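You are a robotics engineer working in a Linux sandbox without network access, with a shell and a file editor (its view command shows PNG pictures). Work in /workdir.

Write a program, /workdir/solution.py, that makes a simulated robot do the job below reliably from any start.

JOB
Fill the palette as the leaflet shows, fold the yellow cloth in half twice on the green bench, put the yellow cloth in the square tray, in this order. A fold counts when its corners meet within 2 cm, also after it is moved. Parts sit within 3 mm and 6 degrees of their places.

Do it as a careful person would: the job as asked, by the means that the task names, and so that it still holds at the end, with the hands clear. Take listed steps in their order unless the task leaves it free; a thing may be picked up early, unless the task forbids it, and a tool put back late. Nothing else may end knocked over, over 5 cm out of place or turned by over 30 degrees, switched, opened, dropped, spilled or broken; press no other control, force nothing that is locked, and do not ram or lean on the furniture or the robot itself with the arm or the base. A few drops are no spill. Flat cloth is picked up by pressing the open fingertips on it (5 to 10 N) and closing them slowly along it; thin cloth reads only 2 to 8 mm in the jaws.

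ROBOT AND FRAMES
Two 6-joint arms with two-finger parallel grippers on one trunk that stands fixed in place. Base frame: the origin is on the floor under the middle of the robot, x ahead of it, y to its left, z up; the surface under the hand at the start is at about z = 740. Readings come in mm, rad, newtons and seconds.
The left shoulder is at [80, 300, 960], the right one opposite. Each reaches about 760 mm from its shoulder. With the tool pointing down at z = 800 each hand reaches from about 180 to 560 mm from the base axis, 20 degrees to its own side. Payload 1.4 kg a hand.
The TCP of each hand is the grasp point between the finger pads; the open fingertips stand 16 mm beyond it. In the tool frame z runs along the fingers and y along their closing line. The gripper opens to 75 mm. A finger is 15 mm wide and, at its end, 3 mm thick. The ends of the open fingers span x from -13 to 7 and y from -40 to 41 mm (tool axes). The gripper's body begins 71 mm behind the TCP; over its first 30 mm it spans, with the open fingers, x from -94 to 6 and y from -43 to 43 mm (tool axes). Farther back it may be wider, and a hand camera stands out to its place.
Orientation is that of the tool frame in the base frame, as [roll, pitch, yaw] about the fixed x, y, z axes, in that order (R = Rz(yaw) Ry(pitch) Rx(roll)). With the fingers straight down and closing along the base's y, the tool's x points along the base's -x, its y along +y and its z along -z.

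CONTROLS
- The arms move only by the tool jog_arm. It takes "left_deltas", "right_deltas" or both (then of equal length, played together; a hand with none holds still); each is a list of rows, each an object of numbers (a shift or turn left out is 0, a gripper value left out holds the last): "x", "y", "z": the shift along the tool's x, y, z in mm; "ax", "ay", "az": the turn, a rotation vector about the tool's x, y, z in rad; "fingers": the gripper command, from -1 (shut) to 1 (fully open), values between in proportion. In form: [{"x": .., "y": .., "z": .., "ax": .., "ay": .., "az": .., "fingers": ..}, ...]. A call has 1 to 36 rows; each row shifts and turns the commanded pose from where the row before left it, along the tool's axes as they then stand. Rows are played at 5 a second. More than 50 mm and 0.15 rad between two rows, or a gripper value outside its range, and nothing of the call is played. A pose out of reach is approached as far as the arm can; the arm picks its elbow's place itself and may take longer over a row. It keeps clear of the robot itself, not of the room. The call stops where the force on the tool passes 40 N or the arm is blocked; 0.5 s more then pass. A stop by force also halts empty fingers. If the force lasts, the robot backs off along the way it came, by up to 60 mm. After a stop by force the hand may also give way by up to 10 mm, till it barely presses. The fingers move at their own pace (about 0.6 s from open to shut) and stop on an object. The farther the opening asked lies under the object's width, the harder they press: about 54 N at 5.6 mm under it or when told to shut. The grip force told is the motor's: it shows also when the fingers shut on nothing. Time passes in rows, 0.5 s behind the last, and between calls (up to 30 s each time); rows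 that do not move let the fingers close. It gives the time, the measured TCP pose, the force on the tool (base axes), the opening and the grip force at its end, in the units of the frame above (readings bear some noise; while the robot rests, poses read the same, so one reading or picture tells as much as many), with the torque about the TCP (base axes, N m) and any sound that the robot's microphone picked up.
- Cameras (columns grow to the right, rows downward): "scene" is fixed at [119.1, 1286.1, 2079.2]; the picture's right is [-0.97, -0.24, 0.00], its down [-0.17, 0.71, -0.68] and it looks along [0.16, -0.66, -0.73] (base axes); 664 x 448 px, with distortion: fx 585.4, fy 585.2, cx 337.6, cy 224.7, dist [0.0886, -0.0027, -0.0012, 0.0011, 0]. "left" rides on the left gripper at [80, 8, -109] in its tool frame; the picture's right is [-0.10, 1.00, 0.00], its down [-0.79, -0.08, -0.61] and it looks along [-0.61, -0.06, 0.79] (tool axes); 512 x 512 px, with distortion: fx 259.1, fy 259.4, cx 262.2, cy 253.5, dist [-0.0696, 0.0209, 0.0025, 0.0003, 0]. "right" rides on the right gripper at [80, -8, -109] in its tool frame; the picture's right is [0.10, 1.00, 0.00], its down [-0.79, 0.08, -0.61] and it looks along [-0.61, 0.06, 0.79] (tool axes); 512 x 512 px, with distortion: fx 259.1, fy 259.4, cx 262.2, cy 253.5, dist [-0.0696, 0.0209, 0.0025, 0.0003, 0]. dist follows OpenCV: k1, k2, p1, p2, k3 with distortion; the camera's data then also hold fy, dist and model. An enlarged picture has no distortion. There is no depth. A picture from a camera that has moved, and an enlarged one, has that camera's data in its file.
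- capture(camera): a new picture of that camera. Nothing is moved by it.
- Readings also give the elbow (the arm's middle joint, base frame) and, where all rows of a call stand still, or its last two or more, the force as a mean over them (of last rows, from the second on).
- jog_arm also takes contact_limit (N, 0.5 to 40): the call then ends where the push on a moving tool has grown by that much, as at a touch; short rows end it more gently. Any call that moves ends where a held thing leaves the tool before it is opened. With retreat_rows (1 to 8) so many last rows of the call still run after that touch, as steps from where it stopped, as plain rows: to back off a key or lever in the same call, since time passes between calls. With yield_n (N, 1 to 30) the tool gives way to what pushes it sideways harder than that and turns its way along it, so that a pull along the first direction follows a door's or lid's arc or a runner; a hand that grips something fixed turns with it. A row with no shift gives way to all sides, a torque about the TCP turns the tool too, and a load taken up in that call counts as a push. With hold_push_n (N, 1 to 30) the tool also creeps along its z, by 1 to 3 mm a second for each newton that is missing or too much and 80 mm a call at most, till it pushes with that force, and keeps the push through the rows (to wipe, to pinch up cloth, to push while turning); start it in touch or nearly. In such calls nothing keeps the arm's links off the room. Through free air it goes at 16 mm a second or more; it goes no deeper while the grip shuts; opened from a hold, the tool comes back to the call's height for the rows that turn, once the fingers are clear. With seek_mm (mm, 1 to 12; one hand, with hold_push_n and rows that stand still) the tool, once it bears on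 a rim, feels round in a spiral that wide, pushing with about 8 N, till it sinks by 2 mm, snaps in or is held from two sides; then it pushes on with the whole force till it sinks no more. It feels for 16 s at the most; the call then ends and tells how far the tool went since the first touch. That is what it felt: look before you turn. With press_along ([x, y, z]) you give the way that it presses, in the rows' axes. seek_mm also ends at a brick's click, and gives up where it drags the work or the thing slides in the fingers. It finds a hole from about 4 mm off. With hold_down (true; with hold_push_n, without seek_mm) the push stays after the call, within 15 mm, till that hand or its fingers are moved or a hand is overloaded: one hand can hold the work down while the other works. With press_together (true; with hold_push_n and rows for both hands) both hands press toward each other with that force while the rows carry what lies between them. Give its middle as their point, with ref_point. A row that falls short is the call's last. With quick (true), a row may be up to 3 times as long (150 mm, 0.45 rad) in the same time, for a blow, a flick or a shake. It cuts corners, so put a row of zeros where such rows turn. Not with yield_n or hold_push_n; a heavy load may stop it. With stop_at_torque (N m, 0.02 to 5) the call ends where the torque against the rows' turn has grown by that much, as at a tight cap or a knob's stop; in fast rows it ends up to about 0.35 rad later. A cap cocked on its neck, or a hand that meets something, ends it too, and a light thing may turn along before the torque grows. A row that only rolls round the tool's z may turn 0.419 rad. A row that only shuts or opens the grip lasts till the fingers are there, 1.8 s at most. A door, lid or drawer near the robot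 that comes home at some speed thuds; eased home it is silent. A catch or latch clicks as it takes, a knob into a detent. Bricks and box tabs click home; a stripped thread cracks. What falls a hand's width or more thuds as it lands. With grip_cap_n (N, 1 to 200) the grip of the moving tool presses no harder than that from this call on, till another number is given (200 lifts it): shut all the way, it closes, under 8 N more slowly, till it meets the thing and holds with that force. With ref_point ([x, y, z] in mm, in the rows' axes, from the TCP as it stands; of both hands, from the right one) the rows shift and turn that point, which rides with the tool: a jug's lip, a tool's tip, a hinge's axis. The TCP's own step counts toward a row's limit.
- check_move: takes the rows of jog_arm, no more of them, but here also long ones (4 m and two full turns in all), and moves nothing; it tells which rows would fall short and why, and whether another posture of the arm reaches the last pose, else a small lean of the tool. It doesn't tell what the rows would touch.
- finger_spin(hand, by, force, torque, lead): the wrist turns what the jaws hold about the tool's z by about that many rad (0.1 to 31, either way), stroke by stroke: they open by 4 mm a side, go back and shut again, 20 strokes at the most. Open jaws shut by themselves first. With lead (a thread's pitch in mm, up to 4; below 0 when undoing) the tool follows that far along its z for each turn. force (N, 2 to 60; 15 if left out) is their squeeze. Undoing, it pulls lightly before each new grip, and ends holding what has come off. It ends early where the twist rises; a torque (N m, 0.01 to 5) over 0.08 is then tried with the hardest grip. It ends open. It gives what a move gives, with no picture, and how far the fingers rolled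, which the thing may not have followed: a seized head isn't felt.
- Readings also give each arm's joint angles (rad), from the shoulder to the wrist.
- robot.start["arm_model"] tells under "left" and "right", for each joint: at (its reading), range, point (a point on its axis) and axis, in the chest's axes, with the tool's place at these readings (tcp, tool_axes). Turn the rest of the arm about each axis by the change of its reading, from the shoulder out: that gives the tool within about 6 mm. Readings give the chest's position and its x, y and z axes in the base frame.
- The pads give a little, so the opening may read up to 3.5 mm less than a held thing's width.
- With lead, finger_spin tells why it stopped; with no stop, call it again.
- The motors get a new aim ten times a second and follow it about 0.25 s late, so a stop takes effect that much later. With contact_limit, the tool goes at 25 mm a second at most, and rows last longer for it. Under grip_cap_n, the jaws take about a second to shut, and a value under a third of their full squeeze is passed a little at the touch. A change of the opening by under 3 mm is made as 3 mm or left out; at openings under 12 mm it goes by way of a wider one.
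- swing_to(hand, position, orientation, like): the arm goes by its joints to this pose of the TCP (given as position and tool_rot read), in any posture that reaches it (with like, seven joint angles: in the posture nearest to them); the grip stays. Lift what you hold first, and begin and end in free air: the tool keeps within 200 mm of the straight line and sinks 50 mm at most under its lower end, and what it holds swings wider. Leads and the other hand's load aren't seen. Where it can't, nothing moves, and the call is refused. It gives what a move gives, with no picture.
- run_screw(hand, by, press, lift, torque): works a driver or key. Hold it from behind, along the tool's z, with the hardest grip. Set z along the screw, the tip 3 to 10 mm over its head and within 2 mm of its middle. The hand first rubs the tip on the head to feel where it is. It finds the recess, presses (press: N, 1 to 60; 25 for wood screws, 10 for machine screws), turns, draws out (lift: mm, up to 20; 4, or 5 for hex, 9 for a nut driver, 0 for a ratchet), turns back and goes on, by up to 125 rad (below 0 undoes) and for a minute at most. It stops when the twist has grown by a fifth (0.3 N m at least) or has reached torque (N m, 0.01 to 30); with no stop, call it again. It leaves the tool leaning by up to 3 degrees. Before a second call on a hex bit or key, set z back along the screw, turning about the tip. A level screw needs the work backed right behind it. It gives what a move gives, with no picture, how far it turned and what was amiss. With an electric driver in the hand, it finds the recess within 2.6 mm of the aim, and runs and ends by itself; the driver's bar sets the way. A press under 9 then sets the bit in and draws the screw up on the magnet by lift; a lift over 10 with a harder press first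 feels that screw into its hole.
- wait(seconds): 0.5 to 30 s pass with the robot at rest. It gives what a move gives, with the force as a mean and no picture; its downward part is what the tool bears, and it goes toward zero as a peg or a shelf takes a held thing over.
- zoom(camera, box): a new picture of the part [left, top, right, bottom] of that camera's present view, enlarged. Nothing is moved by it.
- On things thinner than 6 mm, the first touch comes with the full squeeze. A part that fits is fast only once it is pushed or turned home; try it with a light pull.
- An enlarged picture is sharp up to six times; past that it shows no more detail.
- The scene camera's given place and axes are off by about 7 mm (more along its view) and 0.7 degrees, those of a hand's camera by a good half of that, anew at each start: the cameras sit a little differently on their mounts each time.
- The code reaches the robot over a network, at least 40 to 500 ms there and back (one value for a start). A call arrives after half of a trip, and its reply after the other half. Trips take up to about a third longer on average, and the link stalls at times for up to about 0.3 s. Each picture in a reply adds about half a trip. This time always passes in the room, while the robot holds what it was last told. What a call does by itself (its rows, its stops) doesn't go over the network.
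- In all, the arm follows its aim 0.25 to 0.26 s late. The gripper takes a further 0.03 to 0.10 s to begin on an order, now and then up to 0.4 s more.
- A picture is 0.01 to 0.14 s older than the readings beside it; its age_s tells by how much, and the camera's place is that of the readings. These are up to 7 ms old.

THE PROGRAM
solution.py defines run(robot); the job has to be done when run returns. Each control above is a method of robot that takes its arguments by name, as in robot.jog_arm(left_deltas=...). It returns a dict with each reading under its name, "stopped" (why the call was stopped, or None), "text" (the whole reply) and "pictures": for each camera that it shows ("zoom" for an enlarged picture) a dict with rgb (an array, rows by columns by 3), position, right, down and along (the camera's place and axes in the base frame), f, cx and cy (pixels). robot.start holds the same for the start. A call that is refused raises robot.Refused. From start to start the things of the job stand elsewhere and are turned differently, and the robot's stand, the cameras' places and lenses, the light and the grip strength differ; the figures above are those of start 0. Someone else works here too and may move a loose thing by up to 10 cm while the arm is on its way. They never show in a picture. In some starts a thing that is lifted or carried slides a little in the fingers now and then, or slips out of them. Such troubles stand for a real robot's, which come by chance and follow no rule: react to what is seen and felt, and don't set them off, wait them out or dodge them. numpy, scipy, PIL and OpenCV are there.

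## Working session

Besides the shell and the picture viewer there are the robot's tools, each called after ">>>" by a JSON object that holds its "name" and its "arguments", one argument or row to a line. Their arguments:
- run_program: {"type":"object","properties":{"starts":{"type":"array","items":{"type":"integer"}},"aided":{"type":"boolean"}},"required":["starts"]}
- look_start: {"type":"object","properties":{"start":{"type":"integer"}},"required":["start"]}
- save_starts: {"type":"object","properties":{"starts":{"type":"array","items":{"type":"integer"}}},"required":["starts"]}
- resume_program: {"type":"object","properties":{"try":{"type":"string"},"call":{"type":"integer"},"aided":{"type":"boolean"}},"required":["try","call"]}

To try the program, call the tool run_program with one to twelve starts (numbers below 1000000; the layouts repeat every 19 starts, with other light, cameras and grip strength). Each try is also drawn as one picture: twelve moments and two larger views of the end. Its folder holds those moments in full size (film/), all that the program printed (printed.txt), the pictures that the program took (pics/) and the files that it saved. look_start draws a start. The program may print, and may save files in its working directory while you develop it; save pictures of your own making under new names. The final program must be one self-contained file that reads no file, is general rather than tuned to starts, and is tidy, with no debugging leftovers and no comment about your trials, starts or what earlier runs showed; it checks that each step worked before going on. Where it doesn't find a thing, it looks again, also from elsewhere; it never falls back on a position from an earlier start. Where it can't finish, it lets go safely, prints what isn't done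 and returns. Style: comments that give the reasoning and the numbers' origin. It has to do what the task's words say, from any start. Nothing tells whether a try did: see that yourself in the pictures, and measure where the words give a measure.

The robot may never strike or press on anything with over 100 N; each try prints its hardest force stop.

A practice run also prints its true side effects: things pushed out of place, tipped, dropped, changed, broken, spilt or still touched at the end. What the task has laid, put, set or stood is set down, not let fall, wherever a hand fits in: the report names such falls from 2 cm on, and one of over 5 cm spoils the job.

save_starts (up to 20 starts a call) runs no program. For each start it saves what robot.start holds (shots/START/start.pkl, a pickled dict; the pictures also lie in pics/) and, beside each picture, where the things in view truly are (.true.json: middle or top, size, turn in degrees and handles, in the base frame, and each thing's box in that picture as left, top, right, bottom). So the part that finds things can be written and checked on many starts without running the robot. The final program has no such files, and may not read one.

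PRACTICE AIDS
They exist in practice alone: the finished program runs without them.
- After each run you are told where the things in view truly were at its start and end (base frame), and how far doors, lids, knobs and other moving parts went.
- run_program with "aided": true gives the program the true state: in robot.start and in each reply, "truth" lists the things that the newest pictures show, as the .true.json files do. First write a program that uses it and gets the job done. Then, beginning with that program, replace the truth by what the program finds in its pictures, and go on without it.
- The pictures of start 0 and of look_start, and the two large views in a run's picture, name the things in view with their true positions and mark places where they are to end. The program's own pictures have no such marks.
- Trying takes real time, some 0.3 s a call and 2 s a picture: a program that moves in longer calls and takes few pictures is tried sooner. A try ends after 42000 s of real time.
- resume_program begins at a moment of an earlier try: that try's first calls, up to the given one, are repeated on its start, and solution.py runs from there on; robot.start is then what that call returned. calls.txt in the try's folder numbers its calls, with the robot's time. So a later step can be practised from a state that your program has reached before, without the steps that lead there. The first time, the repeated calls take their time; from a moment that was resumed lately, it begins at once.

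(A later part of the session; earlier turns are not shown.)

```bash
cd /workdir; cat src/10_base.py
```

```text
import cv2
import numpy as np
from scipy import ndimage
from scipy.optimize import least_squares
from scipy.spatial.transform import Rotation

# Lengths are in mm and angles in rad. A pose is a 4 x 4 matrix in the base frame.
DEG = np.pi / 180
UP = np.array([0.0, 0.0, 1.0])
BENCH = 740.0  # height of the bench top; the calibration takes it as its datum


class GiveUp(Exception):
    """A step can't be done."""


class Disturbed(Exception):
    """A move didn't run as planned; the step has to look again and start over."""


# ------------------------------------------------------------------ geometry

def rot_x(a):
    c, s = np.cos(a), np.sin(a)
    return np.array([[1, 0, 0], [0, c, -s], [0, s, c]])


def rot_y(a):
    c, s = np.cos(a), np.sin(a)
    return np.array([[c, 0, s], [0, 1, 0], [-s, 0, c]])


def rot_z(a):
    c, s = np.cos(a), np.sin(a)
    return np.array([[c, -s, 0], [s, c, 0], [0, 0, 1]])


def rot(vector):
    return cv2.Rodrigues(np.array(vector, float))[0]


def rot_vector(R):
    return Rotation.from_matrix(R).as_rotvec()


def pose(p=(0, 0, 0), R=np.eye(3)):
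    T = np.eye(4)
    T[:3, :3], T[:3, 3] = R, p
    return T


def inverse(T):
    return pose(-T[:3, :3].T @ T[:3, 3], T[:3, :3].T)


def apply(T, points):
    return np.asarray(points, float) @ T[:3, :3].T + T[:3, 3]


def shifted(T, by):
    return pose(T[:3, 3] + by, T[:3, :3])


def norm(v):
    return np.linalg.norm(v, axis=-1)


def unit(v):
    v = np.asarray(v, float)
    return v / np.maximum(norm(v), 1e-9)[..., None]


def heading(v):
    return np.arctan2(v[1], v[0])


def level(angle):
    """The level unit vector with that heading."""
    return np.array([np.cos(angle), np.sin(angle), 0.0])


def wrap(angle):
    return (angle + np.pi) % (2 * np.pi) - np.pi


def at_height(xy, z):
    return np.array([xy[0], xy[1], z], float)


def hand_down(yaw, lean=0.0, toward=None):
    """Fingers down with the camera looking along `yaw`, then leant so that they point `toward` a heading."""
    toward = yaw if toward is None else toward
    return rot_z(toward) @ rot_y(-lean) @ rot_z(yaw - toward) @ rot_y(np.pi)


# ------------------------------------------------------------------ the arms

# Link lengths of robot.start["arm_model"], brought to zero angles. Joints: base yaw, three
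# parallel pitches, wrist yaw, roll. The left arm is the mirror image of the right one.
UPPER_ARM, FOREARM, WRIST, SHOULDER_OUT = 264.0, np.array([-60.0, 0, 245.0]), 74.0, 20.0
WRIST_TO_TCP = np.array([44.0, 0, 166.3])
# The joints' ranges. The arm is straight at an elbow angle of 0.24 rad; near that it jitters and may flip.
JOINT_LOW = np.array([-2.5, -1.53, 0.45, -1.53, -1.53, -2.05])
JOINT_HIGH = np.array([2.5, 2.05, 3.05, 1.53, 1.53, 2.05])
ROW_MM, ROW_RAD, CALL_ROWS = 45.0, 0.135, 36  # just inside the limits of jog_arm
ROW_JOINT = 0.16  # what a joint follows in one row without falling behind
STIFFNESS = np.array([80, 80, 80, 10, 10, 10.0])  # N m/rad, from the torque that is read for a joint's lag
JAW = 75.0
# What the calibration expects of an arm (see Arm.set_errors), and the spread about it.
USUAL_ERRORS = np.r_[np.zeros(6), np.array([0.3, 0.1, 0.9]) * DEG, np.zeros(9)]
ERROR_SPREAD = np.r_[np.array([0.7, 0.6, 0.6, 2.0, 2.0, 3.0, 0.3, 0.3, 0.3]) * DEG,
                     np.full(3, 4.0), np.full(3, 0.4 * DEG), np.full(3, 4.0)]


def hand_points(opening):
    """Outermost points of a hand (tool axes): four of the fingertips, then finger roots, camera and wrist motors."""
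    tip, root = opening / 2 + 2.5, max(43, opening / 2 + 30)
    return np.array([[x, side * y, z] for x, y, z in
                     [(6, tip, 16), (-4, tip, 16), (10, root, -68), (-94, root, -68), (98, 22, -95), (98, 22, -130),
                      (-95, 45, -170), (5, 45, -170), (-95, 45, -280), (5, 45, -280)] for side in (-1, 1)], float)


class Arm:
    """Kinematics of one arm, and the map between the poses that are read and the true ones."""

    def __init__(self, name, start):
        self.name = name
        self.side = 1 if name == "left" else -1
        self.base = np.array([60.0, 300.0 * self.side, 960.0])
        self.update(start)
        self.aim = self.read                # the commanded pose, in the terms of the readings
        self.opening = self.width           # the commanded opening
        self.given_mount = inverse(self.read) @ camera_pose(start["pictures"][name])
        self.white_balance = np.ones(3, np.float32)
        self.set_errors(USUAL_ERRORS)
        self.lens = View(start["pictures"][name], self)

    def update(self, reply):
        turn = Rotation.from_euler("xyz", reply[self.name + "_tool_rot"]).as_matrix()
        self.read = pose(reply[self.name + "_position"], turn)
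        self.width = reply[self.name + "_gripper_width"]
        self.force = np.array(reply[self.name + "_ft_force"])

    def set_errors(self, errors):
        """Six joint zero errors, three sags, the camera's shift and turn, and the TCP's error amid its work space."""
        self.errors = errors
        middle = self.joints(pose(self.base + [330, 0, -160], hand_down(0)))
        self.offset = errors[15:18] + (self.forward(middle) - self.forward(middle + self.bend(middle)))[:3, 3]
        self.mount = pose(self.given_mount[:3, 3] + errors[9:12], rot(errors[12:15]) @ self.given_mount[:3, :3])

    def bend(self, q):
        """How far the links stand from their motors: a zero error, and a sag that grows with the lever."""
        upper, fore, hand = np.sin(q[1]), np.sin(q[1] + q[2] - 0.24), np.sin(q[1] + q[2] + q[3])
        levers = [0, upper + 0.6 * fore + 0.2 * hand - 0.8, fore + 0.3 * hand - 0.9, hand, 0, 0]
        return self.errors[:6] + np.r_[0, self.errors[6:9], 0, 0] * levers

    def forward(self, q):
        pitch = np.cumsum(q[1:4])
        wrist = (rot_y(pitch[0]) @ UP * UPPER_ARM + rot_y(pitch[1]) @ FOREARM
                 + rot_y(pitch[2]) @ UP * WRIST + [SHOULDER_OUT, 0, 0])
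        R = rot_z(q[0]) @ rot_y(pitch[2]) @ rot_x(q[4]) @ rot_z(q[5])
        return pose(self.base + rot_z(q[0]) @ wrist + R @ WRIST_TO_TCP, R)

    def joints(self, T):
        """The elbow-up joint angles of a pose; too far away, they are those of the straight arm."""
        wrist = T[:3, 3] - T[:3, :3] @ WRIST_TO_TCP - self.base
        yaw = heading(wrist)
        M = rot_z(-yaw) @ T[:3, :3]
        pitch = np.arctan2(M[0, 2], M[2, 2]) % (2 * np.pi)
        out = norm(wrist[:2]) - SHOULDER_OUT - WRIST * np.sin(pitch)
        up = wrist[2] - WRIST * np.cos(pitch)
        fore = norm(FOREARM)
        bow = np.arccos(np.clip((out ** 2 + up ** 2 - UPPER_ARM ** 2 - fore ** 2) / (2 * UPPER_ARM * fore), -1, 1))
        shoulder = np.arctan2(out, up) - np.arctan2(fore * np.sin(bow), UPPER_ARM + fore * np.cos(bow))
        elbow = bow + np.arctan2(-FOREARM[0], FOREARM[2])
        return np.array([yaw, shoulder, elbow, pitch - shoulder - elbow,
                         -np.arcsin(np.clip(M[1, 2], -1, 1)), np.arctan2(M[1, 0], M[1, 1])])

    def true_of(self, read):
        q = self.joints(read)
        return shifted(self.forward(q + self.bend(q)), self.offset)

    def motors_for(self, T):
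        q = self.joints(shifted(T, -self.offset))
        return q - self.bend(q - self.bend(q))

    def read_of(self, T):
        return self.forward(self.motors_for(T))

    def slack(self, T):
        """How far (rad) the nearest joint is from its end at a true pose; below 0 it is out of reach."""
        q = self.joints(shifted(T, -self.offset))
        both = np.array([q, q - self.bend(q)])  # the links have their stops, the motors their ranges
        # Near the straight arm, the elbow turns about three times as fast as the other joints.
        return min((both - JOINT_LOW).min(), (JOINT_HIGH - both).min(), (q[2] - JOINT_LOW[2]) / 3)

    def within_reach(self, T):
        """A waypoint in free air, or the nearest that the joints allow."""
        if self.slack(T) > 0.02:
            return T
        q = np.clip(self.joints(shifted(T, -self.offset)), JOINT_LOW + 0.12, JOINT_HIGH - 0.12)
        return shifted(self.forward(q), self.offset)

    @property
    def pose(self):
        return self.true_of(self.read)

    @property
    def goal(self):
        """The true pose that the present command stands for."""
        return self.true_of(self.aim)

    def between(self, start, q_end, share):
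        """A straight line for the TCP, with the turn of a move by joints, which never winds the wrist up."""
        q_start = self.joints(start)
        by_joints = self.forward(q_start + share * (q_end - q_start))
        straight = pose((1 - share) * start[:3, 3] + share * self.forward(q_end)[:3, 3], by_joints[:3, :3])
        for part in np.linspace(1, 0, 11):
            T = shifted(by_joints, part * (straight[:3, 3] - by_joints[:3, 3]))
            q = self.joints(T)
            if np.all(q > JOINT_LOW) and np.all(q < JOINT_HIGH):
                break
        return T


class Rig:
    """The robot: moves in true poses, and pictures with true camera poses."""

    def __init__(self, robot):
        self.robot = robot
        self.left, self.right = Arm("left", robot.start), Arm("right", robot.start)
        self.arms = (self.left, self.right)
        self.moved = False

    def other(self, arm):
        return self.right if arm is self.left else self.left

    def take(self, reply):
        for arm in self.arms:
            arm.update(reply)
        return reply

    def wait(self, seconds=0.5):
        self.take(self.robot.wait(seconds=seconds))

    def rest(self):
        """Waits till the hands stand still. Once they were seen to swing, one calm reading may be chance."""
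        needed = int(self.moved)
        for _ in range(12):
            if needed == 0:
                break
            before = [arm.read for arm in self.arms]
            self.wait()
            gone = max(norm(arm.read[:3, 3] - T[:3, 3]) for arm, T in zip(self.arms, before))
            needed = needed - 1 if gone < 0.5 else 1 + (gone > 1.5)
        self.moved = False

    def send(self, rows, **options):
        """Plays rows ({arm: list}); gives why they were stopped, or None."""
        self.moved = True
        for first in range(0, len(next(iter(rows.values()))), CALL_ROWS):
            deltas = {arm.name + "_deltas": part[first:first + CALL_ROWS] for arm, part in rows.items()}
            reply = self.take(self.robot.jog_arm(**deltas, **options))
            if reply["stopped"] or "out of reach" in reply["text"]:
                return reply["stopped"] or "the hand fell short"
        return None

    def play(self, paths, step=ROW_MM, opening=None, loaded=False, **options):
        """Moves the arms together through true poses ({arm: [poses]}), `step` mm a row at most.

        `opening` holds for the whole move, or is a list with one for each pose. `loaded` tells
        that the hands are meant to end held back by something.
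        """
        aims, openings = {arm: [arm.aim] for arm in paths}, []
        for index, ends in enumerate(zip(*paths.values())):
            if any(arm.slack(T) < 0 for arm, T in zip(paths, ends)):
                raise Disturbed("a pose is out of reach")
            goals = [arm.motors_for(T) for arm, T in zip(paths, ends)]
            count = 1
            while True:
                legs = [[aims[arm][-1]] + [arm.between(aims[arm][-1], q, (i + 1) / count) for i in range(count)]
                        for arm, q in zip(paths, goals)]
                steps = [inverse(a) @ b for leg in legs for a, b in zip(leg, leg[1:])]
                turns = [np.abs(np.diff([arm.joints(T) for T in leg], axis=0)).max() for arm, leg in zip(paths, legs)]
                excess = max(max(norm(d[:3, 3]) / step, norm(rot_vector(d[:3, :3])) / ROW_RAD) for d in steps)
                excess = max(excess, min(max(turns) / ROW_JOINT, 30 / count)) / (3 if options.get("quick") else 1)
                if excess <= 1:
                    break
                count = int(np.ceil(count * excess))
            for arm, leg in zip(paths, legs):
                aims[arm] += leg[1:]
            openings += [opening[index] if np.ndim(opening) else opening] * count
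        rows = {arm: [] for arm in aims}
        for arm, chain in aims.items():
            for a, b, width in zip(chain, chain[1:], openings):
                arm.opening, d = arm.opening if width is None else width, inverse(a) @ b
                rows[arm].append(row(d[:3, 3], rot_vector(d[:3, :3]), arm.opening))
        stopped = self.send(rows, **options)
        for arm, chain in aims.items():
            # The robot doesn't tell its command, and shifts it at stops and after pressing. In free
            # air the tool rests within 5 mm of it, so the readings draw the belief back.
            miss = inverse(chain[-1]) @ arm.read
            share = 1.0 if stopped else 0.0 if loaded else 1.0 if norm(miss[:3, 3]) > 7 else 0.4
            arm.aim = chain[-1] @ pose(share * miss[:3, 3], rot(share * rot_vector(miss[:3, :3])))
        return stopped

    def move_both(self, paths, **options):
        stopped = self.play(paths, **options)
        if stopped:
            raise Disturbed(stopped)

    def move(self, arm, *path, **options):
        self.move_both({arm: list(path)}, **options)

    def settle(self, goals, within=1.5, tries=4):
        """Takes out what the joints' friction leaves between the hands and their poses ({arm: pose})."""
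        for _ in range(tries):
            off = {arm: [T] for arm, T in goals.items() if norm(T[:3, 3] - arm.pose[:3, 3]) > within}
            if not off:
                return
            for arm in off:
                arm.aim = arm.read
            self.move_both(off)

    def fingers(self, arms, opening, rows=1, **options):
        """Brings the jaws to an opening, evenly over so many rows."""
        steps = {arm: [{"fingers": finger_command(w)} for w in np.linspace(arm.opening, opening, rows + 1)[1:]] for arm in arms}
        for arm in arms:
            arm.opening = opening
        return self.send(steps, **options)

    def look(self, arm, point=None, span=None):
        """A picture of a hand's camera; with a point, enlarged so that it is `span` mm wide there."""
        self.rest()  # a picture is older than the pose that comes with it
        if point is None:
            picture = self.robot.capture(camera=arm.name)["pictures"][arm.name]
        else:
            local = apply(inverse(arm.pose @ arm.mount), point)
            half = np.clip(span / 2 * arm.lens.focal[0] / norm(local), 43, 255)
            middle = np.clip(arm.lens.pixels(local), half, 512 - half)
            box = [int(v) for v in (*(middle - half), *(middle + half))]
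            picture = self.robot.zoom(camera=arm.name, box=box)["pictures"]["zoom"]
        arm.read = camera_pose(picture) @ inverse(arm.given_mount)
        return View(picture, arm)


def finger_command(opening):
    return float(np.clip(2 * opening / JAW - 1, -1, 1))


def row(shift, turn, opening):
    return dict(zip(("x", "y", "z", "ax", "ay", "az", "fingers"), map(float, [*shift, *turn, finger_command(opening)])))


def camera_pose(picture):
    axes = np.column_stack([picture["right"], picture["down"], picture["along"]])
    return pose(picture["position"], Rotation.from_matrix(axes).as_matrix())
```

```bash
cd /workdir; cat src/45_fill.py; cat exp/t7.py
```

```text
# ------------------------------------------------------------------ filling the palette

GRIP_DEPTH = 8.0    # of the fingertips under a pan's top; a seated pan stands 10 mm proud
CARRY = BENCH + 58  # with the fingertips this high, a held pan just clears the others
SLOPE = 0.14        # of a pan as it enters its well: its low corner lies 3.6 mm or more under the others
ROLL = 1.1          # turned this far, a pan topples onto its next face (from 0.97 rad on)


def finger_points(opening):
    """Points on the last 26 mm of both fingers, in tool axes (see FINGER)."""
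    return np.array([[x, side * (opening / 2 + y), 16 - back] for side in (-1, 1) for back in (0, 8, 16, 26)
                     for x in np.linspace(-4 - 0.8 * back, 6, 4) for y in (0, 2.5 + 0.15 * back)])


def nearest_twin(T, to):
    """Of the poses in which a pan looks the same, or its bare shell does, the nearest to another."""
    twins = [T @ pose(MIDDLE, turn) @ pose(-MIDDLE) for turn in (np.eye(3), rot_z(np.pi), rot_x(np.pi), rot_y(np.pi))]
    return max(twins, key=lambda twin: np.trace(twin[:3, :3].T @ to[:3, :3]))


def sits(T, seat_pose):
    """Whether a pan is in its place: the job allows 3 mm and 6 degrees."""
    miss = inverse(seat_pose) @ nearest_twin(T, seat_pose)
    return T[2, 2] > 0 and norm(miss[:3, 3]) < 3 and norm(rot_vector(miss[:3, :3])) < 5 * DEG


class Filler:
    """Brings the pans into their wells with the left hand."""

    def __init__(self, rig, palette):
        self.rig, self.arm, self.palette = rig, rig.left, palette
        self.bench, self.seated, self.loose = None, [], []
        self.held = None    # the held pan's pose in the tool's frame
        self.origin = None  # where it was taken from
        self.uncovered = 0  # how often the cloth was moved

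    # ---- planning

    def gap(self, T, opening, own):
        """How far the fingers are from the other pans and the cloth at a pose; 0 where the hand can't go."""
        fingers = apply(T, finger_points(opening))
        local = apply(inverse(self.palette), fingers)
        floor = np.where(within(local[:, 0], local[:, 1], PALETTE_HALF), PALETTE_TOP - 2.5, BENCH + 1.5)
        if np.any(fingers[:, 2] < floor) or not self.bench.allows(self.arm, T, opening=opening):
            return 0.0
        others = [pan for pan in self.loose if pan is not own] + [Pan(seat(self.palette, colour)) for colour in self.seated]
        to_cloth = self.bench.grid.sample(self.bench.to_cloth, fingers[fingers[:, 2] < BENCH + 25]).min(initial=20)
        return min([to_cloth] + [pan.gap(fingers) for pan in others if norm(pan.middle - T[:3, 3]) < 90])

    def grips(self, pan, for_well):
        """Ways to pinch a pan by two opposite faces: (cost, the tool's pose in the pan's frame, the axis pinched)."""
        for lean in np.arange(-0.35, 0.36, 0.05) if for_well else np.arange(-1.1, 1.11, 0.05):
            # A leant fingertip reaches deeper with one of its corners, which lie 5 mm off its middle.
            depth = GRIP_DEPTH - 5 * abs(np.sin(lean)) * for_well if pan.upright else min(PAN[pan.standing] / 2, 13)
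            tips = pan.middle + pan.up * (PAN[pan.standing] / 2 - depth)
            for axis in {0, 1, 2} - {pan.standing}:
                for across in (pan.pose[:3, axis], -pan.pose[:3, axis]):
                    T = on_tips(tips, np.column_stack([np.cross(pan.up, across), across, -pan.up]) @ rot_y(lean))
                    gap = self.gap(T, PAN[axis] + 10, pan)
                    if gap > 1 and self.arm.slack(shifted(T, pan.up * 30)) > 0.03:
                        yield abs(lean) + self.strain(T, gap), inverse(pan.pose) @ T, axis

    def strain(self, T, gap):
        return 0.1 * max(0, 6 - gap) + 2 * max(0, 0.2 - self.arm.slack(T))

    def best_move(self, pan, goals, for_well):
        """The cheapest (grip, axis, goal) that takes a pan to one of goals(axis), or None."""
        moves = []
        for cost, grip, axis in self.grips(pan, for_well):
            for extra, goal in goals(axis):
                gap = min(self.gap(goal @ grip, PAN[axis] + more, pan) for more in (0, 5))
                if gap > 1.5 and self.arm.slack(shifted(goal @ grip, UP * 25)) > 0.03:
                    moves.append((cost + extra + self.strain(goal @ grip, gap), grip, axis, goal))
        return min(moves, key=lambda move: move[0])[1:] if moves else None

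    def free_spot(self, pan):
        """A bare place on the bench where the arm can take a pan from all sides."""
        points = self.bench.grid.points(BENCH)
        room = depth_inside(self.bench.bare, self.bench.grid.cell)
        for other in self.loose:
            if other is not pan:
                room = np.minimum(room, norm(points - other.middle) - 20)
        score = np.minimum(room, 70) - 0.3 * np.abs(norm(points[..., :2] - self.arm.base[:2]) - 350) - 0.02 * norm(points - pan.middle)
        score[(points[..., 0] < 270) | (points[..., 1] < 120)] = -np.inf
        return points[np.unravel_index(score.argmax(), score.shape)]

    def resting_goals(self, pan, axis, spot):
        """Poses to set a pan down at a spot: as it lies, or, better, rolled toward having its paint up."""
        across = pan.pose[:3, axis]
        levelled = np.column_stack([across, np.cross(pan.up, across), pan.up]).T @ pan.pose[:3, :3]
        # Let go on one of its edges, a pan that is rolled by half a radian still drops back flat.
        turns = [(3.0 * (not pan.upright) + 2 * abs(roll), rot_x(roll) @ levelled) for roll in (0, 0.25, -0.25, 0.5, -0.5)]
        if not pan.upright and axis != 2:
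            turns += [(0.0, rot_x(roll) @ levelled) for roll in (ROLL, -ROLL) if (rot_x(roll) @ levelled)[2, 2] > levelled[2, 2] + 0.4]
        # With the jaws closing toward the shoulder, the wrist is free to lean far to either side.
        for cost, R in turns:
            for yaw in heading(spot - self.arm.base) + np.array([0, np.pi]):
                T = pose(spot, rot_z(yaw) @ R) @ pose(-MIDDLE)
                yield cost, shifted(T, UP * (BENCH + 0.5 - apply(T, box_points(PAN))[:, 2].min()))

    # ---- looking

    def sight(self, expected, painted=True, span=75):
        """The pose of a pan that lies about as expected, or None."""
        view = self.rig.look(self.arm, expected[:3, 3], span)
        T = follow_paint(view, expected) if painted else None
        if T is None:
            middle = apply(expected, MIDDLE)
            others = [pan for pan in self.loose if norm(pan.middle - middle) > 14]
            pans = pans_in(view, expected[:3, 3], 14) or [white_shell(view, middle, others) if expected[2, 2] < 0.75 else None]
            T = pans[0].pose if pans[0] else None
        return None if T is None else nearest_twin(T, expected)

    def sight_seat(self, colour, pan):
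        """Where a picture from close above shows a colour's seat, with a pan hiding part of the palette."""
        filled = [WELL_COLOURS.index(each) for each in self.seated]
        view = self.rig.look(self.arm, seat(self.palette, colour)[:3, 3] + 30 * self.arm.pose[:3, 0], 210)
        hidden = view.silhouette(apply(inverse(view.pose) @ pan, box_points(PAN)), 6)
        # Seen with the hand turned another way, the palette may seem to lie a few mm off.
        for offset in ([0, 0, 0], [4, 0, 0], [-4, 0, 0], [0, 4, 0], [0, -4, 0]):
            seen = fit_palette(view, self.palette @ pose(offset), filled, hidden)
            if seen is not None:
                self.palette = lying_flat(view.pose @ seen, PALETTE_TOP)
                return seat(view.pose @ seen, colour)
        raise Disturbed("the palette isn't where it was")

    def check_palette(self):
        """Finds the palette anew and notes which pans sit in it; gives those that lie on it otherwise."""
        rig, arm = self.rig, self.arm
        filled = [WELL_COLOURS.index(each) for each in self.seated]
        for distance, turn in ((260, 0.0), (340, 0.7), (400, -0.7)):
            hover(rig, self.bench, arm, self.palette[:3, 3], distance, turn)
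            view = rig.look(arm)
            seen = search_palette(view, filled, self.palette)
            if seen is not None:
                break
        else:
            raise Disturbed("the palette is nowhere to be seen")
        self.palette = lying_flat(view.pose @ seen, PALETTE_TOP)
        hover(rig, self.bench, arm, apply(self.palette, WELLS.mean(0)), 250, 0.0)
        view = rig.look(arm)
        seen = fit_palette(view, self.palette, filled)
        palette, pans = self.palette if seen is None else view.pose @ seen, []
        for x in (-60, 8, 70):
            for y in (28, -28):
                view = rig.look(arm, apply(palette, [x, y, 5]), 120)
                pans += [pan for pan in pans_in(view) if all(norm(pan.middle - other.middle) > 15 for other in pans)]
        homes = {colour: pan for colour in STEPS for pan in pans if pan.hue == hue_of(colour) and sits(pan.pose, seat(palette, colour))}
        self.seated = [colour for colour in STEPS if colour in homes]
        # An empty well looks like black paint that is nearer to the camera, behind which lies the well's middle.
        empty = lambda pan: pan.hue == "black" and norm(apply(palette, WELLS) - view.on_plane(view.project(pan.pose[:3, 3]), PALETTE_TOP)).min() < 6
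        return [pan for pan in pans if pan not in homes.values() and not empty(pan)
                and within(*apply(inverse(palette), pan.middle)[:2], PALETTE_HALF)]

    def take_stock(self, on_palette):
        """Finds all loose pans; where some are missing, it looks from other sides and under the cloth."""
        for turn in (0.0, 0.9, -0.9):
            self.bench = survey(self.rig, self.palette)
            count = len(STEPS) - len(self.seated)
            self.loose = on_palette + loose_pans(self.rig, self.bench, count - len(on_palette), turn)
            note('stock', len(self.loose), self.rig.robot.time, self.rig.robot.calls, *['\n   ' + s for s in pan_errs(self.loose)])  #dev
            if len(self.loose) >= count:
                return
            if turn > 0 or (turn == 0 and not self.uncovered):
                self.uncover()

    def uncover(self):
        """Moves the cloth; from the second time on it is lifted, since a dragged cloth may take a pan along."""
        self.uncovered += 1
        draw_cloth_aside(self.rig, self.bench, 20 if self.uncovered == 1 else 170)

    # ---- moving

    def travel(self, T, **options):
        self.rig.move(self.arm, above(self.arm, CARRY), above(self.arm, CARRY, T), T, **options)

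    def pick(self, pan, grip, width):
        rig, arm, T = self.rig, self.arm, pan.pose
        self.travel(shifted(T @ grip, pan.up * 24), opening=width + (10 if pan.upright else 24))
        for _ in range(3):
            T = self.sight(T, pan.hue is not None)
            if T is None:
                raise Disturbed("a pan isn't where it was")
            # The picture tells the pan's place and heading better than its slope.
            T = pose(T[:3, 3], rot(pan.up * (rot_vector(T[:3, :3] @ pan.pose[:3, :3].T) @ pan.up)) @ pan.pose[:3, :3])
            if norm((T @ grip)[:3, 3] + pan.up * 24 - arm.pose[:3, 3]) < 7:
                break
            rig.move(arm, shifted(T @ grip, pan.up * 24))
        rig.move(arm, shifted(T @ grip, pan.up * 14), opening=width + 10)
        rig.settle({arm: shifted(T @ grip, pan.up * 14)}, 1.2, 2)
        rig.move(arm, T @ grip, step=7)
        rig.settle({arm: T @ grip}, 1.0, 2)
        held = inverse(arm.pose) @ T
        rig.fingers([arm], 0)
        if abs(arm.width - width + 1.5) > 3.5:  # the pads give by about 1.5 mm
            raise Disturbed("the jaws didn't close on a pan")
        self.held, self.origin = held, T
        self.loose.remove(pan)
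        rig.move(arm, shifted(arm.pose, pan.up * 12), step=12)

    def set_down(self, goal):
        rig, arm = self.rig, self.arm
        self.travel(shifted(goal, UP * 8) @ inverse(self.held))
        rig.move(arm, goal @ inverse(self.held), step=4)
        self.let_go(14)

    def let_go(self, more):
        self.held = None
        self.rig.fingers([self.arm], min(JAW, self.arm.width + 1.5 + more))
        self.rig.move(self.arm, above(self.arm, tips_of(self.arm.pose)[2] + 26, self.arm.pose), step=13)

    def insert(self, colour, goal):
        """The joints' friction leaves 1 mm of error, more than a well's play. So the pan goes in corner
        first, 2.5 mm clear of the walls, slides against them and is set straight there."""
        rig, arm = self.rig, self.arm

        def tool(corner, slope, outward, height):
            pivot = at_height(corner * PAN[:2] / 2, -PAN[2])
            turn = rot(slope * np.array([-corner[1], corner[0], 0]))
            return goal @ pose(pivot + at_height(corner * outward, height), turn) @ pose(-pivot) @ inverse(self.held)

        for attempt in range(4):
            self.travel(shifted(goal, UP * (WELL_DEPTH + 13)) @ inverse(self.held))
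            T = self.sight(arm.pose @ self.held, span=60)
            if T is None:
                raise Disturbed("the pan doesn't show in the fingers")
            self.held, goal = inverse(arm.pose) @ T, nearest_twin(self.sight_seat(colour, T), goal)
            leant = {tuple(corner): tool(corner, SLOPE, 2, 0) for corner in CORNERS}
            corners = [corner for corner, T in leant.items() if hand_is_clear(arm, T, BENCH, 0.0, arm.width)] or leant
            corner = np.array(sorted(corners, key=lambda corner: -arm.slack(leant[corner]))[attempt % len(corners)])
            start = tool(corner, SLOPE, -2.5, WELL_DEPTH + 3)
            rig.move(arm, start, step=10)
            rig.settle({arm: start}, 0.9, 2)
            stages = [(SLOPE, -2.5, WELL_DEPTH - 4), (SLOPE, 2, WELL_DEPTH - 4.5), (SLOPE / 2, 2, WELL_DEPTH - 5.5), (0, 1.5, 0), (0, 0, -2.5)]
            rig.play({arm: [tool(corner, *stage) for stage in stages]}, step=2.5, loaded=True)
            # Fingertips that hold the pan low meet the palette first; the pan then drops the rest.
            short = (arm.pose @ self.held)[2, 3] - goal[2, 3]
            tips = apply(arm.pose, finger_points(arm.width))[:, 2].min() - (goal[2, 3] - PAN[2] + WELL_DEPTH)
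            note('  down', corner, 'held', self.held[:3, 3], apply(inverse(goal), (arm.pose @ self.held)[:3, 3]), round(tips, 1), arm.force)  #dev
            if short < 4 or (tips < 1.5 and short < 6):
                break
        else:
            raise Disturbed("a pan doesn't go into its well")
        self.let_go(5)
        T = self.sight(goal)
        if T is None or not sits(T, self.sight_seat(colour, T)):
            raise Disturbed("a pan doesn't sit in its well")
        self.seated.append(colour)

    def recover(self):
        """Frees the hand: a pan that is still in it goes back to where it was."""
        if self.held is not None and self.arm.width > 12:
            try:
                self.set_down(self.origin)
            except Disturbed:
                pass
        self.let_go(10)

    # ---- the steps

    def shift(self, pan):
        """Sets a pan down where it is easy to reach, and turns its paint up if it can."""
        spot = self.free_spot(pan)
        if pan.upright and norm(pan.middle - spot) < 25:
            raise Disturbed("the hand can't get at a well")
        move = self.best_move(pan, lambda axis: self.resting_goals(pan, axis, spot), False)
        if move is None:
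            if self.bench.grid.sample(self.bench.to_cloth, pan.middle[None])[0] < 45:
                self.uncover()
            raise Disturbed("the hand can't get at a pan")
        grip, axis, goal = move
        note('shift', pan.hue, pan.middle, 'to', spot, 'axis', axis, 'up', round(pan.pose[2, 2], 2), round(goal[2, 2], 2), 'lean', round(np.arccos(-(pan.pose @ grip)[2, 2] * .99999) / DEG), round(np.arccos(-(goal @ grip)[2, 2] * .99999) / DEG), 'call', self.rig.robot.calls)  #dev
        self.pick(pan, grip, PAN[axis])
        self.set_down(goal)
        self.loose += pans_at(self.rig, self.bench, spot + UP * 20, self.loose)

    def advance(self):
        """Puts the next pan into its well, or does what has to be done for that."""
        colour = next(colour for colour in STEPS if colour not in self.seated)
        pans = sorted((pan for pan in self.loose if pan.hue == hue_of(colour)), key=lambda pan: -pan.shade)
        # Orange is about 1.1 times as bright as the rim beside it, brown 0.65 times.
        if colour == "orange" and len(pans) == 1 and pans[0].shade < 0.85 and "brown" not in self.seated:
            pans = []
        pans = pans or [pan for pan in self.loose if pan.hue is None]
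        if not pans:
            raise Disturbed(f"the {colour} pan is missing")
        pan, goal = pans[0], seat(self.palette, colour)
        # Between the rows of wells the fingers have 26 mm, between neighbours in a row only 8.
        seats = lambda axis: [(0.3 * (axis == 0), goal @ pose(R=rot_z(turn))) for turn in (0, np.pi)]
        move = self.best_move(pan, seats, True) if pan.upright else None
        if move is None:
            return self.shift(pan)
        grip, axis, goal = move
        TAG[0] = colour; note('place', colour, pan.middle, 'axis', axis, 'lean', round(np.arccos(-grip[2, 2] * .99999) / DEG), 't', self.rig.robot.time, 'call', self.rig.robot.calls)  #dev
        self.pick(pan, grip, PAN[axis])
        self.insert(colour, goal)

    def fill(self):
        trouble = None
        for attempt in range(7):
            try:
                if attempt:
                    self.recover()
                TAG[0] = 'stock'  #dev
                self.take_stock(self.check_palette() if self.bench else [])
                for _ in range(2 * len(STEPS)):
                    if len(self.seated) < len(STEPS):
                        self.advance()
                TAG[0] = 'check'  #dev
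                self.check_palette()
                if len(self.seated) == len(STEPS):
                    return
                note('TROUBLE check', self.seated)  #dev
            except Disturbed as error:
                trouble = error
                note('TROUBLE', error, self.rig.robot.calls, len(LOG))  #dev
        raise GiveUp(str(trouble))
"kinematic dry run of plan v4 with hand-to-hand clearance: t5.py RUN:START[:y[:turn]] ..."
import sys,os,re; sys.path.insert(0,'/workdir/exp'); from fake import *
from scipy.spatial import cKDTree
import itertools
def surf(P,n=7):
    P=np.array(P,float); out=[]
    from scipy.spatial import ConvexHull
    for t in ConvexHull(P).simplices:
        a,b,c=P[t]; m=int(max(np.linalg.norm(a-b),np.linalg.norm(a-c),np.linalg.norm(c-b))/n)+2
        out+=[a+(b-a)*i/m+(c-a)*j/m for i in range(m+1) for j in range(m+1-i)]
    return np.unique(np.round(np.array(out)/4)*4,axis=0)
box=lambda x,y,z:list(itertools.product(x,y,z))
for arg in sys.argv[1:]:
    run_,n,*rest=arg.split(':'); n=int(n)
    os.makedirs(f'/tmp/f/099_start{n}',exist_ok=True); os.chdir(f'/tmp/f/099_start{n}'); os.system('rm -f *')
    G={}; exec(compile(open('/workdir/solution.py').read(),'solution.py','exec'),G); globals().update({k:v for k,v in G.items() if k not in('G','n')})
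    fk=Fake(n,G); rig,pal=setup(fk); fk.rig=rig; LIMIT[:]=[1e5,100,1e5]; Lf,R=rig.arms
    BODY=np.vstack([surf(box((-94,10),(-43,43),(-68,-101))),surf(box((-95,10),(-52,52),(-101,-170))),surf(box((10,100),(-30,30),(-92,-135))),surf(box((-95,5),(-45,45),(-170,-280)))]); FP=np.vstack([surf(f) for f in FINGER])
    worst={}
    def watch():
        P=[apply(a.true_of(fk.T[a.name]),np.vstack([BODY]+[(FP+[0,fk.w[a.name]/2,0])*[1,s,1] for s in (-1,1)])) for a in rig.arms]
        w=norm(apply(fk.T['left'],-WRIST_TO_TCP)-apply(fk.T['right'],-WRIST_TO_TCP))
        d=cKDTree(P[0]).query(P[1],distance_upper_bound=99)[0].min() if w<400 else 99
        if d<int(os.environ.get('SHOW',0)) and d<worst.get('gap',(99,))[0]-1 and os.environ.get('V'):
            dd,ii=cKDTree(P[0]).query(P[1]); j=dd.argmin(); print('     ',rig.robot.calls,round(d),[(tips_of(a.true_of(fk.T[a.name])).round(),apply(inverse(a.true_of(fk.T[a.name])),p).round()) for a,p in zip(rig.arms,(P[0][ii[j]],P[1][j]))])
        for k,v in (('gap',d),('wrist',w),('x',min(p[p[:,2]<850,0].min(initial=999) for p in P))):
            if v<worst.get(k,(1e9,))[0]: worst[k]=(round(min(v,999)),rig.robot.calls)
    fk.watch=watch
    L=pickle.load(open(f'/workdir/runs/{run_}_start{n}/log.pkl','rb'))
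    def mk(l):
        a=getattr(rig,l['cam']); r,w=a.read,a.width; a.read=l['read']; a.width=l['width']; v=View(l['pic'],a); a.read,a.width=r,w; return v
    txt=open(f'/workdir/runs/{run_}_start{n}/notes.txt').read(); ns=list(map(int,re.findall(r' log (\d+) t',txt))); TRUTH.update(L[ns[0]-1]['truth'])
    F=Folder(rig,pal); B=Bench([mk(l) for l in L[:6]],pal)
    def attempt(name,f):
        t=fk.t; worst.clear()
        try: f(); print('  ',name,'ok',round(fk.t-t),worst)
        except Exception as e:
            print('  ',name,repr(e),[(x.name,x.lineno) for x in traceback.extract_tb(e.__traceback__)][2:])
    G['survey']=lambda *a:B; st=G['slide_tray']
    def st2(r,b,t,g): o=fk.shut; fk.shut=6; st(r,b,t,g); fk.shut=o; G['find_tray']=lambda v:g
    G['slide_tray']=st2
    attempt('room',F.make_room); print(n,F.place,F.tray_home[:3,3],F.tray[:3,3],round(F.bench.near),round(B.right_end),B.far[np.searchsorted(B.grid.low[1]+np.arange(len(B.far))*3,[-450,-350,-250,-100,0,100])])
    if rest: F.place[1]=float(rest[0])
    turn=float(rest[1]) if len(rest)>1 else 0
    F.cloth=Cloth([mk(l) for l in L[ns[0]-4:ns[0]]])
    def true(C): TRUTH['yellow cloth']=dict(TRUTH['yellow cloth'],own_corners=np.array(C).tolist())
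    sq=lambda m,hx,hy,a=0:np.array([m+rot_z(a)@[x*hx,y*hy,0] for x,y in ((-1,-1),(1,-1),(1,1),(-1,1))])
    G['outermost']=lambda v,p,*a:p
    G['stacked_corners']=lambda v,c,o:np.array([c,c])
    fk.poly=sq(at_height([F.hem+77+float(os.environ.get('DX',-10)),F.place[1]],740),78,154,turn); true(fk.poly[[3,0,0,3]]); fk.shut=4; IDX[:]=[0,1,2,3]
    F.corners={Lf:fk.poly[3],R:fk.poly[0]}; mid=F.place-[70,0,0]; os.system('rm -f notes.txt')
    def views(c,o,leans):
        k=len(list(F.close_views(c,o,leans))); assert k==len(leans),k
    rig.move_both({a:[leaning(a,F.corners[a]+[30,-a.side*25,65],-a.side*1.57,0.03)] for a in rig.arms})
    attempt('pat',F.pat_border); attempt('check1',lambda:[views(F.corners[a],o,[0.2]) for a,o in ((Lf,NL),(R,NR))])
    G['DEV_SHAKE']=lambda:False
    attempt('open1',lambda:(see(F,mid),F.open_up()))
    attempt('fold2',lambda:(see(F,mid),second(F)))
    fk.poly=sq(at_height([F.hem+67,F.place[1]+72],740),78,82,turn); fk.shut=8; true(fk.poly[[3,3,3,3]]); mid=fk.poly.mean(0)
    attempt('check2',lambda:views(fk.poly[3],NL,(0.32,0.05)))
    attempt('smooth',lambda:F.smooth(Lf,fk.poly[3],NL))
    attempt('open2',lambda:(see(F,mid),F.open_up()))
    G['DEV_SHAKE']=lambda:True
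    attempt('shake',lambda:(see(F,mid),F.open_up()))
    attempt('tray',lambda:(see(F,mid),F.put_in_tray()))
    sys.stdout.flush(); os.system(r"grep -h PLOUGH notes.txt | sed 's/.*PLOUGH \(.\).*lean \([^[]*\).*/\1 \2/' | tr '\n' ' '; grep -h TROUB notes.txt; echo")
    fk.poly=sq(F.tray[:3,3],78,82,turn); mid=fk.poly.mean(0)
    attempt('intray',lambda:(see(F,mid),rig.move(R,parked(R)),views(fk.poly[3],NL,(0.2,-0.05))))
    attempt('out',lambda:(see(F,mid),F.open_up()))
    attempt('room',F.make_room); attempt('home',lambda:F.move_tray(F.tray_home,20,0.2))
```

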